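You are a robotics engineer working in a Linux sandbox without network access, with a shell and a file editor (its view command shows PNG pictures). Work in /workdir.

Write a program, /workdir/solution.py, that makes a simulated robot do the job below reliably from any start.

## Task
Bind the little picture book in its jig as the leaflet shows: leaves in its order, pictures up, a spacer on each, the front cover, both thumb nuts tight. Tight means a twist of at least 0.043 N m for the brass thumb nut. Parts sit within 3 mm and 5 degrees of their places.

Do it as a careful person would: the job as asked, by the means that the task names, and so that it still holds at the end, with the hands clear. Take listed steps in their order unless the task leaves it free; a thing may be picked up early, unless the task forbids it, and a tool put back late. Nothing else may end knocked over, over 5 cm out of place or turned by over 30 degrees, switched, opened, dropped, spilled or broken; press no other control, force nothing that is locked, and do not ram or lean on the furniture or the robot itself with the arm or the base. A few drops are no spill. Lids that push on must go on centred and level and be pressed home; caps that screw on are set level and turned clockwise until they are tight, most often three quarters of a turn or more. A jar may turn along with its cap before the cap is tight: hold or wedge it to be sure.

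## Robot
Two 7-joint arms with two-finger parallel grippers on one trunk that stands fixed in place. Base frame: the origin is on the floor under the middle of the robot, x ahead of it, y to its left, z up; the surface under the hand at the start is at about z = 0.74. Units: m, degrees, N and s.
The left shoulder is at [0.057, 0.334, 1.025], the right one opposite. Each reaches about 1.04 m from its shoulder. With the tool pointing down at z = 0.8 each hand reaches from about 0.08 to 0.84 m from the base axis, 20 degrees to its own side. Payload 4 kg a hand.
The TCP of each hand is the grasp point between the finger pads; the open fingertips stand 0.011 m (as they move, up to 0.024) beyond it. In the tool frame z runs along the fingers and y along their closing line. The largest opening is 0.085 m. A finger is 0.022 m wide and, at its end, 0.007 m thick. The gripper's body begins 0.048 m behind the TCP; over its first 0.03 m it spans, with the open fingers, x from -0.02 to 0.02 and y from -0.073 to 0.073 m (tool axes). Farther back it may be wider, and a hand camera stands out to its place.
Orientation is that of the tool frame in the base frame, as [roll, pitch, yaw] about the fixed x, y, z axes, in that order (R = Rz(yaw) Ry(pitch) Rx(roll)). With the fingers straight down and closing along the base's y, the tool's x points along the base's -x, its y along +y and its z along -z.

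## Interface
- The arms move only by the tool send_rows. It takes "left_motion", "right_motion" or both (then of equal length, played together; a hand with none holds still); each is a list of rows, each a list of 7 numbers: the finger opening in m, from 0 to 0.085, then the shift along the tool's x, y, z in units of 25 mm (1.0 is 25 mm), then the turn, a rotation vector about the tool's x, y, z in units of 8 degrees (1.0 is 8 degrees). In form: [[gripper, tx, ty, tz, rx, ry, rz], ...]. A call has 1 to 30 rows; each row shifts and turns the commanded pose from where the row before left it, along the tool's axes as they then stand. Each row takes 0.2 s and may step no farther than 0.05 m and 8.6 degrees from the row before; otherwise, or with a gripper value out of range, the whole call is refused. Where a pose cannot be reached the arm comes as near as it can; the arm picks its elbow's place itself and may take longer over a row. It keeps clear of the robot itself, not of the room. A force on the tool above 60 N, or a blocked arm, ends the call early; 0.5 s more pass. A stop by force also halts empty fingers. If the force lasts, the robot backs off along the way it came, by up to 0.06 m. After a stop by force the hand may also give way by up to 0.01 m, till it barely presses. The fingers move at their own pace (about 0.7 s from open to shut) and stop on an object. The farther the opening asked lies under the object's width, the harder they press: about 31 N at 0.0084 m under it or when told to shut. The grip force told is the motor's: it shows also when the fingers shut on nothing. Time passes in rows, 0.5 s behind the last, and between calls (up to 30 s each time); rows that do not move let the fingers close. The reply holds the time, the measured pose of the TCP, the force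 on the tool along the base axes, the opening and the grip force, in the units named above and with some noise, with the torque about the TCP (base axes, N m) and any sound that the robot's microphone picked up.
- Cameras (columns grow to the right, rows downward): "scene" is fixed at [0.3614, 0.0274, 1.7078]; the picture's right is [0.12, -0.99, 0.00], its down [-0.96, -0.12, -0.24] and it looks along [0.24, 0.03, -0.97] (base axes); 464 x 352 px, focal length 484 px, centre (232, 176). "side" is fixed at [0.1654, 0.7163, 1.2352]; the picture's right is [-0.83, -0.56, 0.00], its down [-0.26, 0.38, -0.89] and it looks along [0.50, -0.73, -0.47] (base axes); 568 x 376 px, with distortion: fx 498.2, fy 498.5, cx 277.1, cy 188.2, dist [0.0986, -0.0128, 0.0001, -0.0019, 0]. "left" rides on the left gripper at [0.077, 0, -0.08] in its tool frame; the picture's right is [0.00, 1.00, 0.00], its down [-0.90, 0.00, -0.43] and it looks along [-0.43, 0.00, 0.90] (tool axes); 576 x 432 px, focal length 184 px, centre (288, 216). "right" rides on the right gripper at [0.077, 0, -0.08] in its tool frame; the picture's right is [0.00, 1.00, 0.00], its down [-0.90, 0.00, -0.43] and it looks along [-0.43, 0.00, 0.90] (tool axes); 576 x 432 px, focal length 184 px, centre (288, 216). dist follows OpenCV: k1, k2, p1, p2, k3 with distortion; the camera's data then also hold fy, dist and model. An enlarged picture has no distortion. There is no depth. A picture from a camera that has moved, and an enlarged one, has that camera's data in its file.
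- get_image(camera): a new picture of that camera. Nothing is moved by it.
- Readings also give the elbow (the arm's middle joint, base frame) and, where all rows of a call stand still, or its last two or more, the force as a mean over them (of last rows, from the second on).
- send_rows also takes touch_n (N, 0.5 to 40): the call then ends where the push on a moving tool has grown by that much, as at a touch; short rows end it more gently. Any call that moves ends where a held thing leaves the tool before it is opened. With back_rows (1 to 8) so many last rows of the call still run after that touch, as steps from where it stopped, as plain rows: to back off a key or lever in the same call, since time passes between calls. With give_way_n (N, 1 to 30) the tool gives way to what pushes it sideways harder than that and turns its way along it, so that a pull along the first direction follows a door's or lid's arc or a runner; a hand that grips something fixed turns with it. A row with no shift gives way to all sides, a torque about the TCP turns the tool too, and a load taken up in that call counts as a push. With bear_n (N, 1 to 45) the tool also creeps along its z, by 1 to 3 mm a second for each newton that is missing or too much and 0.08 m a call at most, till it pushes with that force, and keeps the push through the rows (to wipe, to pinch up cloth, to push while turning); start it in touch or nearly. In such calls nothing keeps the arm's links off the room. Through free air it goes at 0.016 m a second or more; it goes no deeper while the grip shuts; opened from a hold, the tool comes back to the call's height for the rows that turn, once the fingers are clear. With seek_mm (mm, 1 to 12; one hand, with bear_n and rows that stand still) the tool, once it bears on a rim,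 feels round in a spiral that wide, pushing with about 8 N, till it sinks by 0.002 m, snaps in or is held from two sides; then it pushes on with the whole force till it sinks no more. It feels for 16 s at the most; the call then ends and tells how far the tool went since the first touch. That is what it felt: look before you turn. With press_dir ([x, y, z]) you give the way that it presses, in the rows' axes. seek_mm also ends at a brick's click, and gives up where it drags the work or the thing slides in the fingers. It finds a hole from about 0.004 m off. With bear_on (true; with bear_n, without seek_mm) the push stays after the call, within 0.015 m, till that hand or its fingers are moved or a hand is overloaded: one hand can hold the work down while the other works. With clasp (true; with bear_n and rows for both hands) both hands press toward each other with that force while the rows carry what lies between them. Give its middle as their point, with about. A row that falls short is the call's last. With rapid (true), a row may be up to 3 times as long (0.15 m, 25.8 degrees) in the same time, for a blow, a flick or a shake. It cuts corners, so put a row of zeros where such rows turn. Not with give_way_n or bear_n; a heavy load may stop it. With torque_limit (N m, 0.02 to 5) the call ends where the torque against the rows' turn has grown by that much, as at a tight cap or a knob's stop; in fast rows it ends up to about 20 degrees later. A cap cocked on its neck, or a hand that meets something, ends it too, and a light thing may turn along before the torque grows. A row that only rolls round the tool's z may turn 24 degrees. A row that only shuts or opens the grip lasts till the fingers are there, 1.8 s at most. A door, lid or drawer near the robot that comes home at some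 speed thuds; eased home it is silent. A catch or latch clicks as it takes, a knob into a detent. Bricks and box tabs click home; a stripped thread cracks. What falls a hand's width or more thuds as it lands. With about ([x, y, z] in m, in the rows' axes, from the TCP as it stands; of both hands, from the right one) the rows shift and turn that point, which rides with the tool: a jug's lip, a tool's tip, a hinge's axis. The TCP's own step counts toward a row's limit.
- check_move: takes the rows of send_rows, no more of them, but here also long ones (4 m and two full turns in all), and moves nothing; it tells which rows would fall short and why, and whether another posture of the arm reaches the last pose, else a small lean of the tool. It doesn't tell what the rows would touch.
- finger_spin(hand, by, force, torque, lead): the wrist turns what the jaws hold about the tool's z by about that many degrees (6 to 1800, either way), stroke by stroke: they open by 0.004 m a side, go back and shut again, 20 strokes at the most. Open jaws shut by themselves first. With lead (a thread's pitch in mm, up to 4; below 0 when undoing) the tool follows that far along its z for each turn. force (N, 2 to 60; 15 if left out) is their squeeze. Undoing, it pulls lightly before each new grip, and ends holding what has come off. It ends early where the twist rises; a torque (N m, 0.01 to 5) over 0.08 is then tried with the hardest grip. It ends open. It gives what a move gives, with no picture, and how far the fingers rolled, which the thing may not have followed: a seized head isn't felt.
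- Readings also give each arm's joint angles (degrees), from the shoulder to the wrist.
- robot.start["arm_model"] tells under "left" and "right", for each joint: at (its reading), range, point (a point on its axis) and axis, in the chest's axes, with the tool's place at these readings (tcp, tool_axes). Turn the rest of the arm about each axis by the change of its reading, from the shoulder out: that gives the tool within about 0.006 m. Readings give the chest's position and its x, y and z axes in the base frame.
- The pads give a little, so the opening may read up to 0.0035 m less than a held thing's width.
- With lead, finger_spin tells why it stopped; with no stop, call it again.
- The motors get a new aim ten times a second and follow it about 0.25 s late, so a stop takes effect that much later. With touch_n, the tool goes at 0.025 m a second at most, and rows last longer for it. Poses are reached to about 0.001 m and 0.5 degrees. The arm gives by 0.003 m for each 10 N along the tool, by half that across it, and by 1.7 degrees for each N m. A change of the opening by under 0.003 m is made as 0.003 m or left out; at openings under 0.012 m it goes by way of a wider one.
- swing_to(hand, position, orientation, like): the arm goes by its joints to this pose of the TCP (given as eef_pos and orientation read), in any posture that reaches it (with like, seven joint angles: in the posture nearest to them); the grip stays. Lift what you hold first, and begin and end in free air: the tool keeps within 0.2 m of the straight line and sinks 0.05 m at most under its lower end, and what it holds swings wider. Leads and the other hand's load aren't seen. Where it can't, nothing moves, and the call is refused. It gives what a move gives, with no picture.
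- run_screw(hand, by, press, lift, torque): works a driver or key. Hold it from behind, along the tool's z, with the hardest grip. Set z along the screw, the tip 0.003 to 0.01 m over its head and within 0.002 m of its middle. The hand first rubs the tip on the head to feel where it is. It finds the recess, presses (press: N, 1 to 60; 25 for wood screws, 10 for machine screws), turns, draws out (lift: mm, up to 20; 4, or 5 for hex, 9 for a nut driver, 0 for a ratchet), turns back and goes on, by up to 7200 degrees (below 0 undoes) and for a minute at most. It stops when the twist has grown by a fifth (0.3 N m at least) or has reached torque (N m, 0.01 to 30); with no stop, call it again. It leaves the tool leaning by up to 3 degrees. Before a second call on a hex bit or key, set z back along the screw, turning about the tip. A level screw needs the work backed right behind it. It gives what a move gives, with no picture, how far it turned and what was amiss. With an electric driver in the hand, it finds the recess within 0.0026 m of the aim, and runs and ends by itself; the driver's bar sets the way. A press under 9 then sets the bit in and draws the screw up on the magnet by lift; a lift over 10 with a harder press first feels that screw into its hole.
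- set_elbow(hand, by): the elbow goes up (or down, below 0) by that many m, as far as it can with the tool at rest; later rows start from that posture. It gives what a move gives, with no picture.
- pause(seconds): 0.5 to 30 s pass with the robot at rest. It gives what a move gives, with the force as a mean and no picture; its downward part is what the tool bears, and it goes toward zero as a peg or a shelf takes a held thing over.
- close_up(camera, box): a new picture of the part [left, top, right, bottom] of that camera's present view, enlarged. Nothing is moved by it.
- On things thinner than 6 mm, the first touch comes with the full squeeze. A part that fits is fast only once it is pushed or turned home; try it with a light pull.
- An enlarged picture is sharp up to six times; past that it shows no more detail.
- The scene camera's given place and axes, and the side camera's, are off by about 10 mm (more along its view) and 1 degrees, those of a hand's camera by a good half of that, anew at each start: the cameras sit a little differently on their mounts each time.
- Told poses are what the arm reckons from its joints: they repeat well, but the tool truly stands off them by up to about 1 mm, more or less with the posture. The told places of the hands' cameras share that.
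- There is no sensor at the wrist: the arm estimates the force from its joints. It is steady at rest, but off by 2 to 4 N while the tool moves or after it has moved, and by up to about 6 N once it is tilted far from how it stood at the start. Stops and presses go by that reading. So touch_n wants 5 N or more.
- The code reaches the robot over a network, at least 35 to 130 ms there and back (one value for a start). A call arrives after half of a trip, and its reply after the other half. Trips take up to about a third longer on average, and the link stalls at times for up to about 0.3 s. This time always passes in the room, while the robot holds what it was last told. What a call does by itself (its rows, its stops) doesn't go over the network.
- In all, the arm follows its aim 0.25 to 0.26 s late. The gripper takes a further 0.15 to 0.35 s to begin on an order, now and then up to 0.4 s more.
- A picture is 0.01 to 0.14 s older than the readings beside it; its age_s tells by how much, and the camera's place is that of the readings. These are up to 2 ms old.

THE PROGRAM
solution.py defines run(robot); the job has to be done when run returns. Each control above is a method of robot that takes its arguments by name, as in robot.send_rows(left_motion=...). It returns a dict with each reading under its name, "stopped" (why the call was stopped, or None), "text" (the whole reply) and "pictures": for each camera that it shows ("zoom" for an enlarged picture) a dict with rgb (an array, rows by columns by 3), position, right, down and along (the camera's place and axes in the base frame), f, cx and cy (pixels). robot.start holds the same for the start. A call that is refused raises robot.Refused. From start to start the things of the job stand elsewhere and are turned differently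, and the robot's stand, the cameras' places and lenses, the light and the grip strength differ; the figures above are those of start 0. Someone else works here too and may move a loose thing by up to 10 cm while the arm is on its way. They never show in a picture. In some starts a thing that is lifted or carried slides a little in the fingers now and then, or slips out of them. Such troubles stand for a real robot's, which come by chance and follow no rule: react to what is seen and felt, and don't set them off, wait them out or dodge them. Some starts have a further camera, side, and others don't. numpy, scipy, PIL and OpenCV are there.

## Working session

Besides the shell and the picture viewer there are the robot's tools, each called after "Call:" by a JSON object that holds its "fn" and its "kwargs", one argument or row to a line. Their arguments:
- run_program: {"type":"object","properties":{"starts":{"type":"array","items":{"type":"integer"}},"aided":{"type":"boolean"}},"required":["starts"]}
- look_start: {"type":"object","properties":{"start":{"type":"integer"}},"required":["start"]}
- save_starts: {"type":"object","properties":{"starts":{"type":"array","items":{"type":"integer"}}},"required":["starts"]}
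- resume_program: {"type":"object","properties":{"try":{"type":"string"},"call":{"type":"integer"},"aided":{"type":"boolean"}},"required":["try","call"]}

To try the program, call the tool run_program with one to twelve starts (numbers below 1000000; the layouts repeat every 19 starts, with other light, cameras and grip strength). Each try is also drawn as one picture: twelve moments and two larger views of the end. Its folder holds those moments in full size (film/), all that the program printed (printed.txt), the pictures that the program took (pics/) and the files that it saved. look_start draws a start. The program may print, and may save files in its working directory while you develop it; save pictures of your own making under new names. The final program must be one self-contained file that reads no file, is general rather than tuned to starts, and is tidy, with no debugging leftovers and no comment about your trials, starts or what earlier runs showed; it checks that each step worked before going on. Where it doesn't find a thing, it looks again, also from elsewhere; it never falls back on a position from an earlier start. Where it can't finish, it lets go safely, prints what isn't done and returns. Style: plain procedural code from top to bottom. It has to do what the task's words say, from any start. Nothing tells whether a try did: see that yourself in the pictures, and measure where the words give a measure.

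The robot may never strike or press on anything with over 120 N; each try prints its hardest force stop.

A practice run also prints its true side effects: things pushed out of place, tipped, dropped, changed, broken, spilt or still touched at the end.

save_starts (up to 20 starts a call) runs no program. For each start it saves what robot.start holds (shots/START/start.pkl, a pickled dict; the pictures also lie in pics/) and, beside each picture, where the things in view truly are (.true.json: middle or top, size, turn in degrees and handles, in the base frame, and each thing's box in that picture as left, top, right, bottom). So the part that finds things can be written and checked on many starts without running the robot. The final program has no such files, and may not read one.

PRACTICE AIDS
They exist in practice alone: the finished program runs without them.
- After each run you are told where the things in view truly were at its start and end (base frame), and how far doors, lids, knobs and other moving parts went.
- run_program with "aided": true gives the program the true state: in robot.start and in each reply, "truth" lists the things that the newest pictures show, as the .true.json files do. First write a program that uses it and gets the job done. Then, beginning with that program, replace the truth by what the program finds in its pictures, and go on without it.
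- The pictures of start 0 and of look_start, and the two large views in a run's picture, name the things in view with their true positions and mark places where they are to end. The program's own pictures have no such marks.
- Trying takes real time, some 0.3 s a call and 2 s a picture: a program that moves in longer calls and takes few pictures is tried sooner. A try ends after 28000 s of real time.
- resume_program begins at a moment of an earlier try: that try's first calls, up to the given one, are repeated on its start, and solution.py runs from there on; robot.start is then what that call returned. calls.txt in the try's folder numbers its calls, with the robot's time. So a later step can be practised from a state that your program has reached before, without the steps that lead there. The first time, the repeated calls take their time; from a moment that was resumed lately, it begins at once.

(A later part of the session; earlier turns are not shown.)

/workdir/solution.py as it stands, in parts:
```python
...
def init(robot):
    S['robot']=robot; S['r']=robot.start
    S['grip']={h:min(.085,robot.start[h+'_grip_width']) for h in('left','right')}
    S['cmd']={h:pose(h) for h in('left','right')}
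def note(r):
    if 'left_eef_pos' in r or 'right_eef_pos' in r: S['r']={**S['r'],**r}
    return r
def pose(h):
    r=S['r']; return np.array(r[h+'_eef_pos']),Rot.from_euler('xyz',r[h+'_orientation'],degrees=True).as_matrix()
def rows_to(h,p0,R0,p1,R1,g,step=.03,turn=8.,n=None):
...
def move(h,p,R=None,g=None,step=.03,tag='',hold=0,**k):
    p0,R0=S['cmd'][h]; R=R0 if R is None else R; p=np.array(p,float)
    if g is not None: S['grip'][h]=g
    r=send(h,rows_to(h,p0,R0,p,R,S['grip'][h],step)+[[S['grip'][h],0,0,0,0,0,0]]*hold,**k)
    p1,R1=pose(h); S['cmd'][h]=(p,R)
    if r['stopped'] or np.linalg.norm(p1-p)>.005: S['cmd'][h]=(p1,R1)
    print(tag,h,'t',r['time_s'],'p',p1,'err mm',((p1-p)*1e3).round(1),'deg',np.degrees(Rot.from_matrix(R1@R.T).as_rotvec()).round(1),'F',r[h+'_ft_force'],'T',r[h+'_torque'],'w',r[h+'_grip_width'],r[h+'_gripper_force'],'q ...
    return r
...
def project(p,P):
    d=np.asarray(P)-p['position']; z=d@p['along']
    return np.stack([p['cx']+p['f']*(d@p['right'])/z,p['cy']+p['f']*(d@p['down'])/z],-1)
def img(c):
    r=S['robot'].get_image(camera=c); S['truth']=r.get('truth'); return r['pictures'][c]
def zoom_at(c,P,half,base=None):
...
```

View /workdir/v/a.png

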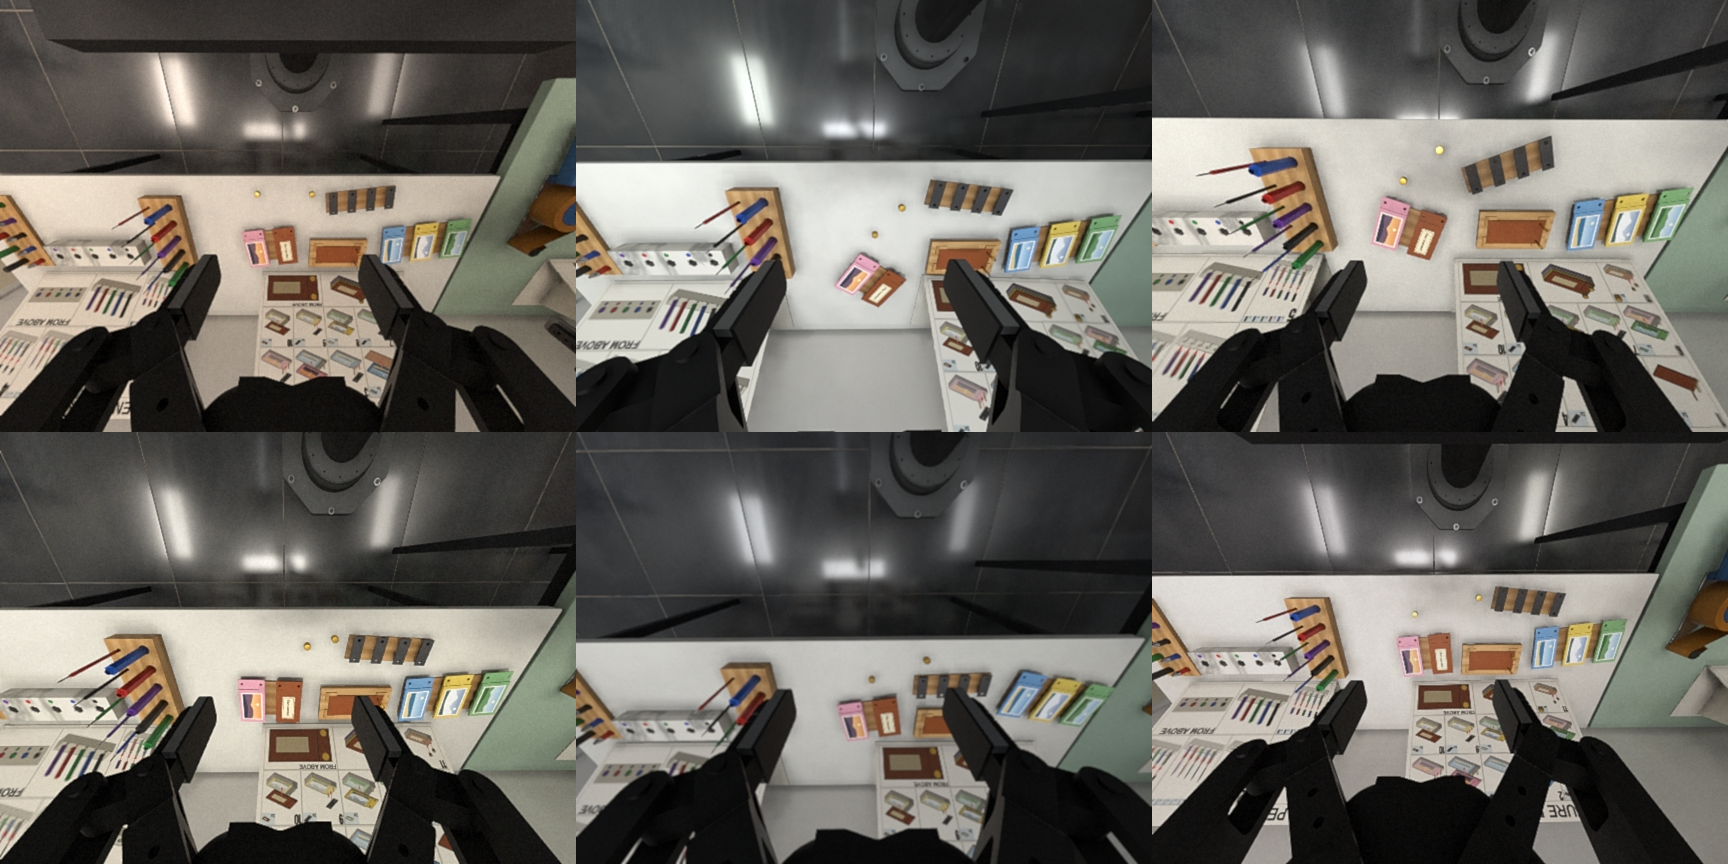

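```bash
cd /workdir; cat > src/p1.py <<'EOF'
"""Bind the picture book in its jig, guided by the two hand cameras.

Poses are 4 x 4 matrices in metres; the sizes of the parts are in millimetres.
A flat part's frame lies on its underside midway between its holes, with x toward
the punched end. The jig's frame is that of a leaf lying on the back cover.
A nut's frame lies in the middle of its open end.
"""
from itertools import product
from types import SimpleNamespace

import cv2
import numpy as np
from numpy.linalg import inv, norm
from scipy.optimize import least_squares
from scipy.spatial.transform import Rotation

MM = 0.001
TABLE = 0.74
REST = TABLE + 0.014
HANDS = ("left", "right")
SIDE = {"left": 1, "right": -1}
MID_HEADING = {"left": -50, "right": 50}    # camera direction at the middle of the last joint's range
REACH = 0.718                               # shoulder to wrist, with the elbow still bent
CLEAR = TABLE + 0.062                       # just above the posts and nuts

LEAVES = ("blue", "pink", "green", "yellow")
NEAR, FAR, STEP, HALF = 11.0, -105.0, -12.0, 28.0
HOLE_Y, HOLE_R = 20.0, 3.25
STUB, LEAF, SPACER, COVER = 2.0, 4.5, 2.2, 4.0
SPACER_HALF = 10.5
PICTURE = (-97.3, -21.0, 22.6)
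LABEL = (-92.0, -26.0, 14.0)
JIG = (-122.7, 28.7, 44.8)
JIG_TOP, JIG_FOOT = -4.0, -17.0
POST_R, POST_TOP = 2.5, 29.3
NUT_R, NUT_H = 6.8, 12.0
PAD = 11.0                                  # half the width of a finger

# Log chromaticity of each material against the white table.
TINT = {
    "blue": (-0.30, 0.02, 0.28), "pink": (0.16, -0.15, -0.01), "green": (-0.09, 0.20, -0.11),
    "yellow": (0.29, 0.18, -0.47), "cover": (0.45, -0.05, -0.40), "jig": (0.24, 0.04, -0.28),
    "nut": (0.40, 0.19, -0.59), "spacer": (0.0, 0.0, 0.0),
}

S = SimpleNamespace()


class Setback(Exception):
    """A step did not work as planned."""


# ---------------------------------------------------------------- geometry

def pose(R=np.eye(3), p=(0, 0, 0)):
    T = np.eye(4)
    T[:3, :3], T[:3, 3] = R, p
    return T


def shift(x=0.0, y=0.0, z=0.0):
    return pose(p=(x, y, z))


def rot(axis, degrees):
    return Rotation.from_euler(axis, degrees, degrees=True).as_matrix()


def nudge(v):
    return pose(Rotation.from_rotvec(v[3:]).as_matrix(), v[:3])


def apply(T, points):
    return np.asarray(points, float) @ T[:3, :3].T + T[:3, 3]


def grid(xs, ys, zs):
    return np.array(list(product(xs, ys, zs)), float)


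def yaw_of(T):
    return np.degrees(np.arctan2(T[1, 0], T[0, 0]))


def slant(T):
    return np.degrees(np.arccos(np.clip(T[2, 2], -1, 1)))


def level(T):
    return pose(rot("z", yaw_of(T)), T[:3, 3])


def downward(heading, lean=0.0):
    """Fingers down, the camera toward heading, the wrist leaning away from the camera."""
    return rot("z", heading) @ rot("y", -lean) @ rot("x", 180)


def heading_of(hand, T):
    heading = np.degrees(np.arctan2(T[0, 1], -T[1, 1]))
    return MID_HEADING[hand] + (heading - MID_HEADING[hand] + 180) % 360 - 180


def fingertip(opening):
    """How far the fingertips stand beyond the TCP at this opening, in mm."""
    return np.sqrt(57.15 ** 2 - (opening / MM / 2 - 5.4) ** 2) - 32.7


def fingertips(T, opening):
    half = opening / MM / 2
    return apply(T, grid((-PAD, PAD), (-half, half), [fingertip(opening)]) * MM)


def bounds(kind):
    """The box around a part, in mm."""
    if kind == "jig":
        return np.array([[JIG[0], -JIG[2], JIG_FOOT], [JIG[1], JIG[2], POST_TOP]])
    if kind == "nut":
        return np.array([[-NUT_R, -NUT_R, 0], [NUT_R, NUT_R, NUT_H]])
    if kind == "spacer":
        return np.array([[-SPACER_HALF, -HALF, 0], [SPACER_HALF, HALF, SPACER]])
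    return np.array([[FAR, -HALF, 0], [NEAR, HALF, COVER if kind == "cover" else LEAF]])


def corners(kind, T, margin=0.0):
    return apply(T, grid(*(bounds(kind) + [[-margin], [margin]]).T) * MM)


def middle(kind, T):
    return corners(kind, T).mean(0)


# ---------------------------------------------------------------- moving

def tool(hand):
    R = Rotation.from_euler("xyz", S.reading[hand + "_orientation"], degrees=True).as_matrix()
    return pose(R, S.reading[hand + "_eef_pos"])


def opening(hand):
    return S.reading[hand + "_grip_width"]


def path(hand, start, goal, step):
    """Poses along a straight line, turning the way round that the last joint allows."""
    h0, h1 = heading_of(hand, start), heading_of(hand, goal)
    R0 = rot("z", -h0) @ start[:3, :3]
    turn = Rotation.from_matrix(rot("z", -h1) @ goal[:3, :3] @ R0.T).as_rotvec()
    way = goal[:3, 3] - start[:3, 3]
    count = int(np.ceil(max(norm(way) / step, (abs(h1 - h0) + np.degrees(norm(turn))) / 8, 1)))
    return [pose(rot("z", h0 + s * (h1 - h0)) @ Rotation.from_rotvec(s * turn).as_matrix() @ R0,
                 start[:3, 3] + s * way) for s in np.arange(1, count + 1) / count]


def follow(hand, poses, **options):
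    """Send the hand through these poses; gives the reason if it stopped early."""
    for first in range(0, len(poses), 30):
        chain = [S.aim[hand]] + poses[first:first + 30]
        rows = []
        for a, b in zip(chain, chain[1:]):
            d = inv(a) @ b
            turn = Rotation.from_matrix(d[:3, :3]).as_rotvec(degrees=True)
            rows.append([float(v) for v in (S.jaw[hand], *(d[:3, 3] / 0.025), *(turn / 8))])
        S.reading = S.robot.send_rows(**{hand + "_motion": rows}, **options)
        now, goal = tool(hand), chain[-1]
        off = inv(goal) @ now
        near = norm(off[:3, 3]) < 0.003 and Rotation.from_matrix(off[:3, :3]).magnitude() < 0.03
        if S.reading["stopped"] or not near:
            S.aim[hand] = now
        else:
            S.aim[hand] = goal @ nudge(0.1 * np.r_[off[:3, 3], Rotation.from_matrix(off[:3, :3]).as_rotvec()])
        if S.reading["stopped"]:
            return S.reading["stopped"]
    return None


def move(hand, goal, step=0.03):
    """Go to a pose through free air."""
    for _ in range(3):
        stopped = follow(hand, path(hand, S.aim[hand], goal, step))
        if stopped:
            raise Setback(f"the {hand} hand was stopped: {stopped}")
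        if norm((S.aim[hand] - goal)[:3, 3]) < 0.001 and np.abs(S.aim[hand] - goal).max() < 0.02:
            return
    raise Setback(f"the {hand} hand falls short of its aim")


def creep(hand, goal, step=0.003, touch=6):
    """Go slowly toward a pose until something is felt; gives how far short it ended."""
    follow(hand, path(hand, S.aim[hand], goal, step), touch_n=touch)
    return norm(tool(hand)[:3, 3] - goal[:3, 3])


def set_jaw(hand, width):
    S.jaw[hand] = float(np.clip(width, 0, 0.085))
    follow(hand, [S.aim[hand]] * 2)


def raised(T, height):
    """This pose, lifted if need be till the fingertips are at that height."""
    return shift(z=max(0.0, height - fingertips(T, 0.03)[:, 2].min())) @ T


def travel(hand, goal, height=CLEAR):
    """Up to a safe height, across, and down to the goal."""
    for stop in (raised(S.aim[hand], height), raised(goal, height), goal):
        if np.abs(stop - S.aim[hand]).max() > 0.002:
            move(hand, stop)


def parking(hand):
    return pose(downward(MID_HEADING[hand]), (0.36, 0.40 * SIDE[hand], TABLE + 0.27))


def use(hand):
    """Make room for this hand by parking the other."""
    other = HANDS[1 - HANDS.index(hand)]
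    if norm(S.aim[other][:3, 3] - parking(other)[:3, 3]) > 0.01:
        travel(other, parking(other), TABLE + 0.17)


def stretch(hand, T):
    return norm(apply(T, (0, 0, -S.hand_length)) - S.shoulder[hand])


def possible(hand, T):
    """Is this pose within the arm's reach and clear of the table and the leaflet?"""
    bulk = apply(T, np.vstack([grid((60, 100), (-20, 20), (-62, -100)), grid([95], (-50, 50), [-130]),
                               grid((-55, 20), (-30, 30), [-60]), grid([0], (-73, 73), [-30])]) * MM)
    across, _, above = apply(inv(S.leaflet), bulk).T
    return (stretch(hand, T) < REACH and abs(heading_of(hand, T) - MID_HEADING[hand]) < 150
            and bulk[:, 2].min() > TABLE + 0.03 and not np.any((abs(across) < 0.24) & (above < 0.012)))


def unfold(hand):
    """Park an arm with its elbow out and every joint far from its ends."""
    goal = parking(hand)
    angles = Rotation.from_matrix(goal[:3, :3]).as_euler("xyz", degrees=True)
    joints = S.reading[hand + "_joint angles"]
    if joints[1] > 0 and joints[5] > 0:
        move(hand, raised(S.aim[hand], TABLE + 0.2))
        move(hand, goal)
        return
    S.reading = S.robot.swing_to(hand=hand, position=goal[:3, 3].tolist(), orientation=angles.tolist(),
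                                 like=[-60, 25, -70, 105, 25, 70, 0])
    S.aim[hand] = tool(hand)

EOF
cat > src/p2.py <<'EOF'

# ---------------------------------------------------------------- pictures

def camera_pose(picture):
    u, _, v = np.linalg.svd(np.stack([picture["right"], picture["down"], picture["along"]], 1))
    return pose(u @ v, picture["position"])


def pixels(lens, points):
    """Where points in the camera's frame fall in its picture."""
    depth = np.maximum(points[..., 2:], 0.001)
    return lens.centre + lens.f * points[..., :2] / depth


def sample(image, uv):
    flat = np.asarray(uv, np.float32).reshape(-1, uv.shape[-2], 2)
    values = cv2.remap(image, flat[..., 0], flat[..., 1], cv2.INTER_LINEAR, borderMode=cv2.BORDER_REPLICATE)
    return values.reshape(uv.shape[:-1] + (3,))


def tint(rgb):
    log = np.log(rgb + 6.0)
    return log - log.mean(-1, keepdims=True)


def tint_distance(rgb, wanted, spread=(0.85, 1.4)):
    """How unlike a colour is to the wanted tint, which shade makes deeper and glare paler."""
    seen, wanted = tint(rgb), np.asarray(wanted)
    strength = np.clip(seen @ wanted / (wanted @ wanted + 1e-9), *spread)
    return norm(seen - strength[..., None] * wanted, axis=-1)


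def white_balance(rgb):
    colours = cv2.blur(rgb.astype(np.float32), (5, 5)).reshape(-1, 3)
    colours = colours[(colours.max(1) < 250) & (norm(tint(colours), axis=1) < 0.25)]
    white = np.median(colours[colours.mean(1) >= np.percentile(colours.mean(1), 85)], 0)
    return white.mean() / white


def gripper_boxes(hand, T):
    """Boxes around the fingers, their links and the palm, as (pose, corner, corner) in mm."""
    half, tip = opening(hand) / MM / 2, fingertip(opening(hand))
    boxes = [(T, (-38, -45, -120), (32, 45, -47))]
    for s in (-1, 1):
        for x, y0, y1, z0, z1 in ((12.5, half - 1, half + 9, tip - 40, tip + 1),
                                  (10, half + 5, half + 22, tip - 48, tip - 12),
                                  (20, half + 2, half + 33, -50, tip - 36),
                                  (20, half / 2, half + 33, -60, tip - 52)):
            boxes.append((T, (-x, min(s * y0, s * y1), z0), (x, max(s * y0, s * y1), z1)))
    return boxes


def look(hand, points=None):
    """A picture from a hand's camera, enlarged around these points."""
    lens = S.lens[hand]
    centre, half = lens.size / 2, lens.size / 2
    if points is not None:
        uv = pixels(lens, apply(inv(tool(hand) @ S.mount[hand] @ S.correction[hand]), points))
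        low, high = np.clip(uv.min(0), 0, lens.size), np.clip(uv.max(0), 0, lens.size)
        half = lens.size / 2 * np.clip(((high - low) / lens.size).max(), 1 / 6, 1)
        centre = np.clip((low + high) / 2, half, lens.size - half)
    box = [int(round(v)) for v in (*(centre - half), *(centre + half))]
    picture = S.robot.close_up(camera=hand, box=box)["pictures"]["zoom"]
    told = camera_pose(picture)
    hand_pose = told @ inv(S.mount[hand])
    image = cv2.GaussianBlur((picture["rgb"] * lens.gain).astype(np.float32), (0, 0), 0.7)
    return SimpleNamespace(image=image, f=picture["f"], centre=np.array([picture["cx"], picture["cy"]]) - 0.5,
                           told=told, camera=told @ S.correction[hand], tool=hand_pose,
                           blockers=gripper_boxes(hand, hand_pose))


def visible(view, points):
    """Which points lie inside the picture with no blocker in front of them."""
    local = apply(inv(view.camera), points)
    uv = pixels(view, local)
    seen = (local[:, 2] > 0.02) & (uv > 3).all(1) & (uv < np.array(view.image.shape[1::-1]) - 4).all(1)
    for T, low, high in view.blockers:
        eye = apply(inv(T), view.camera[:3, 3]) / MM
        ray = apply(inv(T), points) / MM - eye + 1e-9
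        a, b = (low - eye) / ray, (high - eye) / ray
        seen &= np.minimum(a, b).max(1) > np.minimum(np.maximum(a, b).min(1), 1)
    return seen


def rectify(view, points):
    """The picture's colours at a grid of points, and where they can be seen."""
    seen = visible(view, points[::3, ::3].reshape(-1, 3)).reshape(points[::3, ::3].shape[:2])
    seen = seen.repeat(3, 0).repeat(3, 1)[:points.shape[0], :points.shape[1]]
    return sample(view.image, pixels(view, apply(inv(view.camera), points))), seen


# ---------------------------------------------------------------- outlines of the parts
# An outline is an array of rows: point, direction along the edge, direction out of the material.

def edge(a, b, out):
    a, b = np.array(a, float), np.array(b, float)
    length = norm(b - a)
    s = np.linspace(1 / length, 1 - 1 / length, max(2, int(length / 2)))[:, None]
    return np.hstack([a + s * (b - a), np.tile([*(b - a) / length, *out], (len(s), 1))])


def block_edges(x0, x1, y, low, high, eye):
    """Silhouette of a block's near end, far end and sides: the lower edge where a wall faces the eye."""
    walls = (((x1, -y), (x1, y), (1, 0)), ((x0, -y), (x0, y), (-1, 0)),
             ((x0, y), (x1, y), (0, 1)), ((x0, -y), (x1, -y), (0, -1)))
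    edges = []
    for a, b, out in walls:
        z = low if np.dot(eye[:2] - a, out) > 0 else high
        edges.append(edge((*a, z), (*b, z), (*out, 0)))
    return edges


def print_edges(x0, x1, y, z, eye):
    return [e * [1, 1, 1, 1, 1, 1, -1, -1, 1] for e in block_edges(x0, x1, y, z, z, eye)]


def hole_edges(thickness, eye):
    """The rims of what shows through the two holes."""
    angle = (np.arange(28) + 0.5) * np.pi / 14
    radial = np.stack([np.cos(angle), np.sin(angle), 0 * angle], 1)
    edges = []
    for y in (-HOLE_Y, HOLE_Y):
        rim = (0, y, 0) + HOLE_R * radial
        rim[:, 2] = np.where(((eye - rim) * radial).sum(1) < 0, 0, thickness)
        other = rim + (eye - rim) * ((thickness - 2 * rim[:, 2]) / (eye[2] - rim[:, 2]))[:, None]
        through = norm(other[:, :2] - (0, y), axis=1) < HOLE_R
        edges.append(np.hstack([rim, np.cross((0, 0, 1), radial), -radial])[through])
    return edges


def turned_edges(y, rings, eye, step):
    """Silhouette of a turned shape, given as rings of (radius, height)."""
    angles = np.arange(36) * np.pi / 18
    points = np.array([(r * np.cos(a), y + r * np.sin(a), z) for r, z in rings for a in angles])
    centre = points.mean(0)
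    sight, *across = np.linalg.svd((centre - eye)[None])[2]
    flat = (points - eye) @ np.transpose(across) / ((points - eye) @ sight)[:, None]
    hull = points[cv2.convexHull(np.float32(flat * 1000), returnPoints=False).ravel()]
    rows = []
    for a, b in zip(hull, np.roll(hull, -1, 0)):
        out = np.cross(b - a, a - eye)
        out *= np.sign(out @ (a - centre)) / norm(out)
        count = max(1, int(norm(b - a) / step))
        rows += [(*(a + (k + 0.5) / count * (b - a)), *(b - a) / norm(b - a), *out) for k in range(count)]
    return np.array(rows)


def outlines(kind, eye):
    """A thing's outlines as seen from the eye, each with points that show its own colour."""
    if kind == "nut":
        rings = ((NUT_R, 0), (NUT_R, NUT_H - 1), (NUT_R - 1, NUT_H))
        return [(turned_edges(0, rings, eye, 0.8), grid((-4, 0, 4), (-4, 0, 4), (2, 6)))]
    if kind == "posts":
        rings = ((POST_R, POST_TOP - 6.5), (POST_R, POST_TOP - 1.7), (1.4, POST_TOP))
        tips = [turned_edges(y, rings, eye, 0.4) for y in (-HOLE_Y, HOLE_Y)]
        return [(tip[tip[:, 2] > POST_TOP - 5.5], grid([0], [y], POST_TOP - np.arange(1.5, 5, 0.3)))
                for tip, y in zip(tips, (-HOLE_Y, HOLE_Y))]
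    if kind == "jig":
        return [(np.vstack(block_edges(*JIG, JIG_FOOT, JIG_TOP, eye)),
                 np.vstack([grid(range(-115, 25, 6), (-41, 41), [JIG_TOP]),
                            grid((-119, 25), range(-36, 37, 6), [JIG_TOP])]))]
    if kind == "spacer":
        edges = block_edges(-SPACER_HALF, SPACER_HALF, HALF, 0, SPACER, eye) + hole_edges(SPACER, eye)
        return [(np.vstack(edges), grid((-4, 0, 4), range(-12, 13, 4), [SPACER]))]
    if kind == "cover":
        edges = block_edges(FAR, NEAR, HALF, 0, COVER, eye) + hole_edges(COVER, eye) + print_edges(*LABEL, COVER, eye)
    else:
        stub = block_edges(STEP + 3, NEAR, HALF, 0, STUB, eye)
        edges = (block_edges(FAR, STEP, HALF, 0, LEAF, eye)[1:] + stub[:1] + stub[2:]
                 + hole_edges(STUB, eye) + print_edges(*PICTURE, LEAF, eye))
    return [(np.vstack(edges), grid((-16, -8, -4, 0, 4), range(-12, 13, 4), [STUB]))]


# ---------------------------------------------------------------- fitting outlines to a picture

def find_edges(view, T, kind, reach):
    """Look across each visible outline point for where the thing's colour ends.

    Gives rows of: point, picture normal, the edge's place along it, found or not, pixels a metre.
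    """
    local = inv(view.camera) @ T
    found = [np.zeros((0, 8))]
    for outline, inside in outlines(kind, inv(local)[:3, 3] / MM):
        outline = outline[visible(view, apply(T, outline[:, :3] * MM))]
        inside = inside[visible(view, apply(T, inside * MM))]
        if len(outline) < 3 or len(inside) < 3:
            continue
        points = outline[:, :3] * MM
        uv = pixels(view, apply(local, points))
        along = pixels(view, apply(local, points + 0.2 * MM * outline[:, 3:6])) - uv
        along /= norm(along, axis=1, keepdims=True) + 1e-9
        outward = pixels(view, apply(local, points + 0.2 * MM * outline[:, 6:])) - uv
        normal = along[:, ::-1] * (1, -1)
        normal *= np.sign((normal * outward).sum(1, keepdims=True))
        scale = view.f / np.median(apply(local, points)[:, 2])
        width = max(2.5, reach * scale)
        steps = np.arange(-int(width) - 4, int(width) + 5.0)
        profile = np.mean([sample(view.image, (uv + k * along)[:, None] + steps[:, None] * normal[:, None])
                           for k in (-1, 0, 1)], 0)
        own = np.median(sample(view.image, pixels(view, apply(local, inside * MM))), 0)
        unlike = tint_distance(profile, tint(own))
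        if kind == "spacer":
            unlike += 0.6 * np.maximum(0, np.log((profile.mean(-1) + 6) / (own.mean() + 6)) - 0.2)
        unlike = np.minimum(unlike, 0.45)
        rise = (unlike[:, 4:] + unlike[:, 3:-1] - unlike[:, 1:-3] - unlike[:, :-4]) / 2
        best = 1 + (rise * np.exp(-0.5 * (steps[2:-2] / width) ** 2))[:, 1:-1].argmax(1)
        each = np.arange(len(best))
        window = profile[each[:, None], best[:, None] + np.arange(-1, 6)]
        change = window[:, -1] - window[:, 0]
        if kind != "spacer":
            change -= 0.9 * np.outer(change @ own, own) / (own @ own + 1e-9)
        weight = np.maximum(0, (np.diff(window, axis=1) * change[:, None]).sum(2)) ** 2 + 1e-9
        place = (normal * uv).sum(1) + steps[best + 2] + weight @ np.arange(-2.5, 3) / weight.sum(1)
        right_colour = tint_distance(own, TINT.get(kind, TINT["nut"]), (0.5, 3)) < (0.3 if kind in ("nut", "posts") else 0.16)
        found.append(np.column_stack([points, normal, place, (rise[each, best] > 0.06) & right_colour,
                                      np.full(len(best), scale)]))
    return np.vstack(found)


def misfit(view, local, edges):
    """Distance in metres from each model point to the edge found for it."""
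    return ((pixels(view, apply(local, edges[:, :3])) * edges[:, 3:5]).sum(1) - edges[:, 5]) / edges[:, 7]


def fit(view, kinds, guess, slack, reaches=(6, 4, 2.5, 1.5, 0.8, 0.6)):
    """Fit a thing's pose to a picture; slack is how far off the guess may be (3 mm values, 3 degree values)."""
    slack = np.array(slack) * np.repeat([MM, np.pi / 180], 3)
    local, v = inv(view.camera) @ guess, np.zeros(6)
    for reach in np.array(reaches) * MM:
        edges = np.vstack([find_edges(view, guess @ nudge(v), kind, reach) for kind in kinds])
        used = edges[edges[:, 6] > 0]
        if len(used) < 15:
            return SimpleNamespace(pose=guess, quality=0.0, edges=used)
        for _ in range(4):
            error = misfit(view, local @ nudge(v), used)
            slope = np.stack([misfit(view, local @ nudge(v + d), used) - error for d in 1e-5 * np.eye(6)], 1) / 1e-5
            weight = 1 / (1 + (error / (0.35 * reach)) ** 2) ** 2 / (1.4 * reach) ** 2
            v -= np.linalg.solve(slope.T @ (slope * weight[:, None]) + np.diag(slack ** -2),
                                 slope.T @ (weight * error) + v / slack ** 2)
    matched = (edges[:, 6] > 0) & (abs(misfit(view, local @ nudge(v), edges)) < np.maximum(0.4 * MM, 1 / edges[:, 7]))
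    whole = len(np.vstack([o for o, _ in outlines(kinds[0], inv(local @ nudge(v))[:3, 3] / MM)]))
    return SimpleNamespace(pose=guess @ nudge(v), quality=matched.sum() / max(len(edges), 0.35 * whole),
                           edges=edges[matched])


# ---------------------------------------------------------------- finding things

def template(kind, yaw, cell):
    """Weights that favour a thing's colour where it should be and punish it around."""
    low, high = bounds(kind)
    centre = (low + high) / 2
    radius = int((norm(high[:2] - centre[:2]) + 9) / cell)
    u, v = np.meshgrid(*[np.arange(-radius, radius + 1) * cell] * 2, indexing="ij")
    x, y, _ = np.moveaxis(np.stack([u, v, 0 * u], -1) @ rot("z", yaw) + centre, -1, 0)

    def beyond(x0, x1, half):
        return np.maximum(np.maximum(x0 - x, x - x1), abs(y) - half)

    out = np.hypot(x, y) - NUT_R if kind == "nut" else beyond(low[0], high[0], high[1])
    own, other = out < -0.5, (out > 2.5) & (out < 8)
    if kind == "jig":
        own &= beyond(FAR, NEAR, HALF) > 3
    elif kind == "cover":
        own &= beyond(*LABEL) > 1
        other |= beyond(*LABEL) < -1
    elif kind in LEAVES:
        own &= beyond(*PICTURE) > 0
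    return np.float32(own / own.sum() - other / other.sum())


def candidates(view, kind, count, height, cell=1.5):
    """Rough poses of the likeliest things of a kind in a picture, from a top-down map of its colour."""
    xs, ys = np.arange(0.3, 0.95, cell * MM), np.arange(-0.6, 0.6, cell * MM)
    colours, seen = rectify(view, np.stack(np.meshgrid(xs, ys, [height], indexing="ij"), -1)[:, :, 0])
    if kind == "spacer":
        shade = colours.mean(-1) / np.percentile(view.image.mean(-1), 92)
        match = np.exp(-(norm(tint(colours), axis=-1) / 0.16) ** 2) * np.clip((0.55 - shade) / 0.15, 0, 1)
    else:
        spread, tolerance = ((0.45, 2), 0.13) if kind == "nut" else ((0.8, 1.7), 0.08)
        match = np.exp(-(tint_distance(colours, TINT[kind], spread) / tolerance) ** 2)
    match = np.float32(np.where(seen, match, 0.3))
    yaws = [0] if kind == "nut" else range(0, 360 if kind in LEAVES + ("cover",) else 180, 6)
    score, turn = np.full(match.shape, -1.0), np.zeros(match.shape)
    for yaw in yaws:
        value = cv2.filter2D(match, -1, template(kind, yaw, cell))
        turn[value > score] = yaw
        score = np.maximum(score, value)
    rough = []
    for _ in range(count):
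        i, j = np.unravel_index(score.argmax(), score.shape)
        if score[i, j] < 0.3:
            break
        cv2.circle(score, (int(j), int(i)), int(min(bounds(kind)[1, :2]) * 1.8 / cell), -1.0, -1)
        centre = bounds(kind).mean(0) * MM
        top = JIG_TOP if kind == "jig" else bounds(kind)[1, 2]
        for flip in (0, 180) if kind in LEAVES + ("cover", "jig") else (0,):
            rough.append(pose(rot("z", turn[i, j] + flip), (xs[i], ys[j], height)) @ shift(-centre[0], 0, -top * MM))
    return rough


def spot(hand, kind, count=1):
    """All things of a kind that this hand's camera makes out from where it is, best first."""
    wide = look(hand)
    height = {"jig": TABLE + 0.018, "nut": TABLE + 0.009}.get(kind, REST + 0.002)
    found = []
    for guess in candidates(wide, kind, count + 3, height):
        if any(norm(middle(kind, guess) - middle(kind, f.pose)) > 0.02 for f in found) and count == 1:
            break
        view = look(hand, corners(kind, guess, 14))
        if kind == "nut":
            result = fit(view, [kind], guess, (20, 20, 2, 0.1, 0.1, 0.1))
        else:
            result = fit(view, [kind], guess, (20, 20, 15, 1, 1, 10))
        if kind == "jig" and result.quality > 0.6:
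            result.quality += fit(view, ["posts"], result.pose, (1, 1, 1, 0.1, 0.1, 0.5), (1.5, 1)).quality / 4
        centre = middle(kind, result.pose)
        on_table = TABLE - 0.015 < centre[2] < CLEAR
        if result.quality > 0.65 and on_table and (S.leaflet is None or not behind_leaflet(centre)):
            found.append(result)
    distinct = []
    for result in sorted(found, key=lambda f: -f.quality):
        if all(norm(middle(kind, result.pose) - middle(kind, T)) > 0.01 for T in distinct):
            distinct.append(result.pose)
    return distinct


def behind_leaflet(point):
    across, _, above = apply(inv(S.leaflet), point)
    return abs(across) < 0.22 and above < 0.01


def lookouts():
    """Poses from which a hand's camera overlooks the table."""
    for hand, heading, x, y in (("right", 180, 0.58, -0.05), ("left", 0, 0.58, 0.15), ("right", 180, 0.64, -0.25),
                                ("right", 150, 0.50, -0.15), ("left", -30, 0.50, 0.30), ("left", 0, 0.62, 0.05)):
        yield hand, pose(downward(heading), (x, y, TABLE + 0.24))


def search(kind, wanted=lambda T: True, count=1):
    """Look for a thing from one lookout after another."""
    for hand, lookout in lookouts():
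        use(hand)
        travel(hand, lookout, TABLE + 0.17)
        found = [T for T in spot(hand, kind, count) if wanted(T)]
        if found:
            return found
    raise Setback(f"the {NAMES.get(kind, kind)} is nowhere to be seen")


NAMES = {"cover": "front cover", "nut": "thumb nut", **{colour: colour + " leaf" for colour in LEAVES}}


def calibrate(hand, kind, T):
    """Find how a hand's camera really sits, from views of one part as the hand turns over it."""
    use(hand)
    centre = middle(kind, T)
    toward = (S.shoulder[hand] - centre) * (1, 1, 0)
    over = centre + toward * max(0.03, norm(toward) - 0.62) / norm(toward)
    shots = []
    for turn, lean, height in ((0, 0, 0.17), (-115, 0, 0.11), (-55, -18, 0.12), (0, 0, 0.09), (0, 22, 0.11),
                               (55, -18, 0.12), (115, 0, 0.11)):
        goal = pose(downward(MID_HEADING[hand] + turn, lean), over + (0, 0, height))
        if stretch(hand, goal) > REACH:
            continue
        travel(hand, goal)
        follow(hand, [S.aim[hand]])
        view = look(hand, corners(kind, T, 18))
        result = fit(view, [kind], T, (15, 15, 10, 2, 2, 5), (12, 9, 6, 4, 2.5, 1.5, 0.8, 0.6))
        if result.quality > 0.7:
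            shots.append((view, result.edges))
            T = result.pose if len(shots) == 1 else T
    if len(shots) < 5:
        raise Setback(f"the {hand} camera has too few views of the {NAMES[kind]}")

    def errors(v):
        seen = [misfit(view, inv(view.told @ nudge(v[:6])) @ T @ nudge(v[6:]), edges) for view, edges in shots]
        return np.concatenate(seen) / MM

    solution = least_squares(errors, np.zeros(12), x_scale=0.001)
    if np.std(solution.fun) > 0.7:
        raise Setback(f"the {hand} camera's views of the {NAMES[kind]} disagree")
    S.correction[hand] = nudge(solution.x[:6])
    return T @ nudge(solution.x[6:])


def leaflet_behind(jig):
    """The face of the leaflet that leans behind the jig: x across it, y up it, z out of it."""
    foot = middle("jig", jig)
    return pose(rot("y", 38) @ np.array([[0, 0, -1], [-1, 0, 0], [0, 1, 0]]), (foot[0] + 0.07, foot[1], TABLE))


def read_leaflet():
    """The order of the leaves: each is drawn in full colour only in the step that adds it."""
    us, vs = np.arange(-0.25, 0.25, MM), np.arange(0.10, 0.36, MM)
    face = apply(S.leaflet, np.stack(np.meshgrid(us, vs, [0], indexing="ij"), -1)[:, :, 0])
    for hand, aside, back in (("left", 0.03, 0.13), ("right", -0.03, 0.13), ("left", 0.08, 0.18)):
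        use(hand)
        travel(hand, pose(downward(0, 38), S.leaflet[:3, 3] + (-back, aside, 0.33)), TABLE + 0.17)
        colours, seen = rectify(look(hand, face[::50, ::37].reshape(-1, 3)), face)
        places = {}
        for colour in LEAVES:
            match = np.exp(-(tint_distance(colours, TINT[colour], (0.9, 3)) / 0.1) ** 2) * seen
            mass = cv2.GaussianBlur(np.float32(match), (0, 0), 14)
            i, j = np.unravel_index(mass.argmax(), mass.shape)
            peak = mass[i, j]
            cv2.circle(mass, (int(j), int(i)), 50, 0.0, -1)
            if peak > 0.05 and peak > 1.4 * mass.max():
                places[colour] = (i, j)
        if len(places) == len(LEAVES):
            top = max(j for _, j in places.values())
            return sorted(places, key=lambda colour: (round((top - places[colour][1]) / 95), places[colour][0]))
    raise Setback("the leaflet cannot be read")


def set_up(robot):
    S.robot, S.reading, S.leaflet = robot, robot.start, None
    S.aim, S.jaw, S.lens, S.mount, S.correction, S.shoulder = {}, {}, {}, {}, {}, {}
    chest = pose(np.transpose(robot.start["chest axes"]), robot.start["chest position"])
    for hand in HANDS:
        picture = robot.start["pictures"][hand]
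        arm = robot.start["arm_model"][hand]
        S.aim[hand], S.jaw[hand] = tool(hand), 0.085
        S.lens[hand] = SimpleNamespace(f=picture["f"], centre=np.array([picture["cx"], picture["cy"]]),
                                       size=np.array(picture["rgb"].shape[1::-1]), gain=white_balance(picture["rgb"]))
        S.mount[hand], S.correction[hand] = inv(tool(hand)) @ camera_pose(picture), np.eye(4)
        S.shoulder[hand] = apply(chest, arm["point"][1])
        S.hand_length = norm(np.subtract(arm["tcp"], arm["point"][5]))

EOF
cat > src/dbg.py <<'EOF'

# ======== debugging tail
import pickle, time, os
np.set_printoptions(precision=2,suppress=True,linewidth=200)
def _show(W): return '(%.1f %.1f %.1f|%.1f %.1f %.1f)'%(*(W[:3,3]*1e3),*Rotation.from_matrix(W[:3,:3]).as_euler('xyz',degrees=True))
def log(*a): print('%6.1f #%d'%(S.reading['time_s'],S.robot._n if isinstance(S.robot._n,int) else 0),*a)
_fit=fit; _cnt=[0]; SAVE=True
def _draw(view,kinds,r,txt):
    im=np.clip(view.image,0,255).astype(np.uint8)[:,:,::-1].copy()
    m=np.vstack([find_edges(view,r.pose,k,.6*MM) for k in kinds]); L=inv(view.camera)@r.pose
    if len(m):
        e=misfit(view,L,m); uv=pixels(view,apply(L,m[:,:3]))
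        for (u,v),x,g,sc in zip(uv,e,m[:,6],m[:,7]): cv2.circle(im,(int(u*16),int(v*16)),14,(0,255,0) if g and abs(x)<max(.4*MM,1/sc) else (0,0,255),-1,cv2.LINE_AA,4)
    cv2.putText(im,txt,(4,425),0,.45,(0,255,255),1); return im
def fit(view,kinds,guess,slack,*a,**k):
    r=_fit(view,kinds,guess,slack,*a,**k); _cnt[0]+=1
    log('fit%03d'%_cnt[0],kinds,'q %.2f n %d'%(r.quality,len(r.edges)),_show(r.pose),'d',_show(inv(guess)@r.pose))
    if SAVE:
        os.makedirs('fits',exist_ok=True); cv2.imwrite('fits/%03d.jpg'%_cnt[0],_draw(view,kinds,r,'%s %.2f'%(kinds,r.quality)))
        pickle.dump((getattr(view,'n',None),{k:v for k,v in vars(view).items() if k!='image'},kinds,guess,slack,a,r.pose,S.lens[view.hand].gain),open('fits/%03d.pkl'%_cnt[0],'wb'))
    return r
_look=look
def look(hand,*a,**k):
    v=_look(hand,*a,**k); v.hand=hand; v.n=S.robot._n; return v
_follow=follow; VERB=True
def follow(hand,poses,**o):
    s=_follow(hand,poses,**o); r=S.reading; d=inv(poses[-1])@tool(hand)
    if VERB: log('  mv',hand[0],len(poses),_show(tool(hand)),'err',(tool(hand)-poses[-1])[:3,3]*1e3,'F',r[hand+'_ft_force'],'Tz',r[hand+'_torque'][2],'w',r[hand+'_grip_width'],r[hand+'_gripper_force'],'q',np.round(r[hand+'_joint angles']).astype(int),o or '',(s or '')[:150])
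    return s
def truth(name=''):
    t=S.robot.get_image(camera='scene').get('truth') or []
    return [(x['name'],x['centre'],x['yaw'],x['tilt']) for x in t if name in x['name']]
EOF
cat > src/e3.py <<'EOF'
def run(robot):
    set_up(robot); print([S.lens[h].gain for h in HANDS],[_show(S.mount[h]) for h in HANDS],S.shoulder,S.hand_length)
    for h in HANDS: unfold(h)
    t=time.time()
    jig=search('jig')[0]; S.leaflet=leaflet_behind(jig); print('RES jig',_show(jig),time.time()-t)
    K={}
    for kind,n in [(c,1) for c in LEAVES]+[('cover',1),('spacer',4),('nut',2)]:
        K[kind]=spot('right',kind,n); print('RES',kind,[(middle(kind,T)*1e3).round(0) for T in K[kind]],time.time()-t)
    for h,k in(('right','pink'),('left','blue')):
        if not K[k]: K[k]=search(k)
        T=calibrate(h,k,K[k][0]); print('RES cal',h,_show(S.correction[h]),_show(T),middle(k,T)*1e3)
        if h=='right' and K['cover']:
            for hd,ln,z in((180,0,.05),(90,0,.07),(20,0,.07),(-60,0,.07),(180,-15,.05)):
                travel(h,pose(downward(hd,ln),middle('cover',K['cover'][0])+(-.03,0,z))); fit(look(h,corners('cover',K['cover'][0],14)),['cover'],K['cover'][0],(15,15,10,2,2,5))
    print('RES order',read_leaflet())
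EOF
cat src/p1.py src/p2.py src/dbg.py src/e3.py > solution.py; python3 -c "import solution"
```

```text
(no output)
```

Call:
{"fn": "run_program", "kwargs": {
  "starts": [13]
}}

```text
start 13: the program ran to its end; ended at 95 s after 91 calls; force stops 0; side effects: none; picture: runs/006_start13/film.png
truly, at the start (base frame, m): blue picture leaf middle [0.544, 0.184, 0.756], turned -2.0 degrees; card spacer middle [0.478, 0.117, 0.755], turned -89.0 degrees; pink picture leaf middle [0.592, -0.177, 0.756], turned -2.0 degrees; card spacer middle [0.479, 0.073, 0.755], turned -89.0 degrees; green picture leaf middle [0.55, 0.344, 0.756], turned -2.0 degrees; card spacer middle [0.479, 0.029, 0.755], turned -89.0 degrees; yellow picture leaf middle [0.547, 0.264, 0.756], turned -2.0 degrees; card spacer middle [0.48, -0.015, 0.755], turned -89.0 degrees; front cover middle [0.595, -0.097, 0.756], turned -2.0 degrees; brass thumb nut middle [0.471, -0.085, 0.746], turned 101.0 degrees; brass thumb nut middle [0.435, -0.102, 0.746], turned -16.0 degrees; short leaf rest middle [0.593, -0.137, 0.747], turned -92.0 degrees; back cover middle [0.61, 0.04, 0.775], turned -90.0 degrees; binding jig middle [0.61, 0.04, 0.751], turned -90.0 degrees; long leaf rest middle [0.547, 0.264, 0.747], turned -92.0 degrees; spacer rest middle [0.479, 0.051, 0.747], turned -89.0 degrees
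truly, at the end (base frame, m): blue picture leaf middle [0.544, 0.184, 0.756], turned -2.0 degrees; card spacer middle [0.478, 0.117, 0.755], turned -89.0 degrees; pink picture leaf middle [0.592, -0.177, 0.756], turned -2.0 degrees; card spacer middle [0.479, 0.073, 0.755], turned -89.0 degrees; green picture leaf middle [0.55, 0.344, 0.756], turned -2.0 degrees; card spacer middle [0.479, 0.029, 0.755], turned -89.0 degrees; yellow picture leaf middle [0.547, 0.264, 0.756], turned -2.0 degrees; card spacer middle [0.48, -0.015, 0.755], turned -89.0 degrees; front cover middle [0.595, -0.097, 0.756], turned -2.0 degrees; brass thumb nut middle [0.471, -0.085, 0.746], turned 101.0 degrees; brass thumb nut middle [0.435, -0.102, 0.746], turned -16.0 degrees; red pen refill middle [0.468, -0.419, 0.806], turned -90.0 degrees; blue pen barrel middle [0.468, -0.373, 0.794], turned -90.0 degrees; black pen refill middle [0.51, -0.419, 0.806], turned -90.0 degrees; red pen barrel middle [0.51, -0.373, 0.794], turned -90.0 degrees; green pen refill middle [0.552, -0.419, 0.806], turned -90.0 degrees
3|-179.7 18.1 -104.8) err [0.58 0.21 0.66] F [-1.9, 1.0, -0.5] Tz -0.1 w 0.0852 0.1 q [ -4  50 -59  92  58  80  35]  
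  75.8 #76   mv l 1 (514.7 189.8 877.2|-179.7 18.0 -104.9) err [0.42 0.19 0.49] F [-2.1, 1.2, -0.5] Tz -0.1 w 0.0852 0.1 q [ -4  50 -59  92  58  80  35]  
  75.8 #77 fit044 ['blue'] q 0.99 n 337 (502.2 183.8 757.6|-0.1 -0.2 178.3) d (-2.0 5.3 -0.2|-0.1 -0.1 0.1)
  78.7 #78   mv l 10 (514.6 190.3 846.8|-179.8 0.1 -49.9) err [0.38 0.71 0.16] F [-1.1, 1.4, -1.6] Tz 0.04 w 0.0852 0.1 q [-15  49 -55  96  45  61  -5]  
  79.6 #79   mv l 1 (514.8 190.3 847.1|-179.8 0.1 -50.0) err [0.54 0.64 0.44] F [-0.9, 1.7, -0.7] Tz 0.02 w 0.0852 0.0 q [-15  49 -55  96  45  61  -5]  
  79.6 #80 fit045 ['blue'] q 0.98 n 330 (501.1 189.2 757.7|0.1 -0.1 178.2) d (-0.7 -0.1 -0.1|0.2 -0.1 0.0)
  81.0 #81   mv l 3 (514.7 190.3 866.8|-179.6 -22.1 -49.9) err [0.48 0.71 0.16] F [-2.4, 0.1, 2.2] Tz -0.14 w 0.0852 0.0 q [-32  42 -61 114  51  31  -7]  
  82.0 #82   mv l 1 (514.8 190.3 866.7|-179.8 -22.0 -49.8) err [0.53 0.64 0.04] F [-2.2, 0.3, 1.4] Tz -0.18 w 0.0852 0.1 q [-32  43 -61 114  51  31  -7]  
  82.0 #83 fit046 ['blue'] q 1.00 n 340 (500.3 190.6 757.6|0.0 -0.3 178.2) d (0.2 -1.5 -0.2|0.0 -0.2 -0.0)
  85.4 #84   mv l 12 (515.0 189.9 876.6|-180.0 17.9 4.9) err [ 0.78  0.31 -0.04] F [-1.4, 1.2, 0.2] Tz 0.16 w 0.0852 0.1 q [ -8  52 -44  75  24  81 -40]  
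  86.2 #85   mv l 1 (514.9 189.9 876.3|180.0 17.9 4.8) err [ 0.6   0.28 -0.34] F [-1.4, 1.1, 0.3] Tz 0.14 w 0.0852 0.1 q [ -8  52 -44  75  24  81 -40]  
  86.2 #86 fit047 ['blue'] q 0.98 n 330 (497.4 190.0 757.9|-0.2 0.0 178.4) d (3.0 -0.9 0.1|-0.2 0.1 0.2)
  89.1 #87   mv l 10 (513.7 190.3 866.2|-179.8 -0.2 65.0) err [-0.52  0.71 -0.44] F [-0.8, 1.0, -0.1] Tz 0.11 w 0.0852 0.1 q [  1  36 -25  95  19  53 -98]  
  89.9 #88   mv l 1 (514.0 189.8 866.6|-179.8 -0.3 64.9) err [-0.17  0.14  0.  ] F [-1.0, 0.8, -0.2] Tz 0.11 w 0.0852 0.0 q [  1  36 -25  95  19  53 -98]  
  89.9 #89 fit048 ['blue'] q 0.93 n 316 (492.8 185.8 757.6|0.4 0.6 178.4) d (7.5 3.5 -0.2|0.4 0.6 0.2)
RES cal left (6.2 -2.2 3.3|0.2 -0.3 -0.6) (497.7 184.9 753.7|0.0 0.1 178.7) [544.67 183.85 756.07]
  91.4 #90   mv l 3 (514.0 189.8 934.0|-179.9 -0.3 64.9) err [-0.15  0.13  0.34] F [-2.3, 1.2, 0.3] Tz -0.08 w 0.0852 0.1 q [ -1  32 -28  90  16  63 -96]  
  94.7 #91   mv l 13 (548.8 65.9 1069.4|-179.7 -38.0 -0.4) err [-0.86 -0.44 -0.6 ] F [-0.3, 1.4, 2.5] Tz -0.26 w 0.0852 0.1 q [ 15  18 -35  96  50  51 -73]  
RES order ['blue', 'pink', 'green', 'yellow']
```

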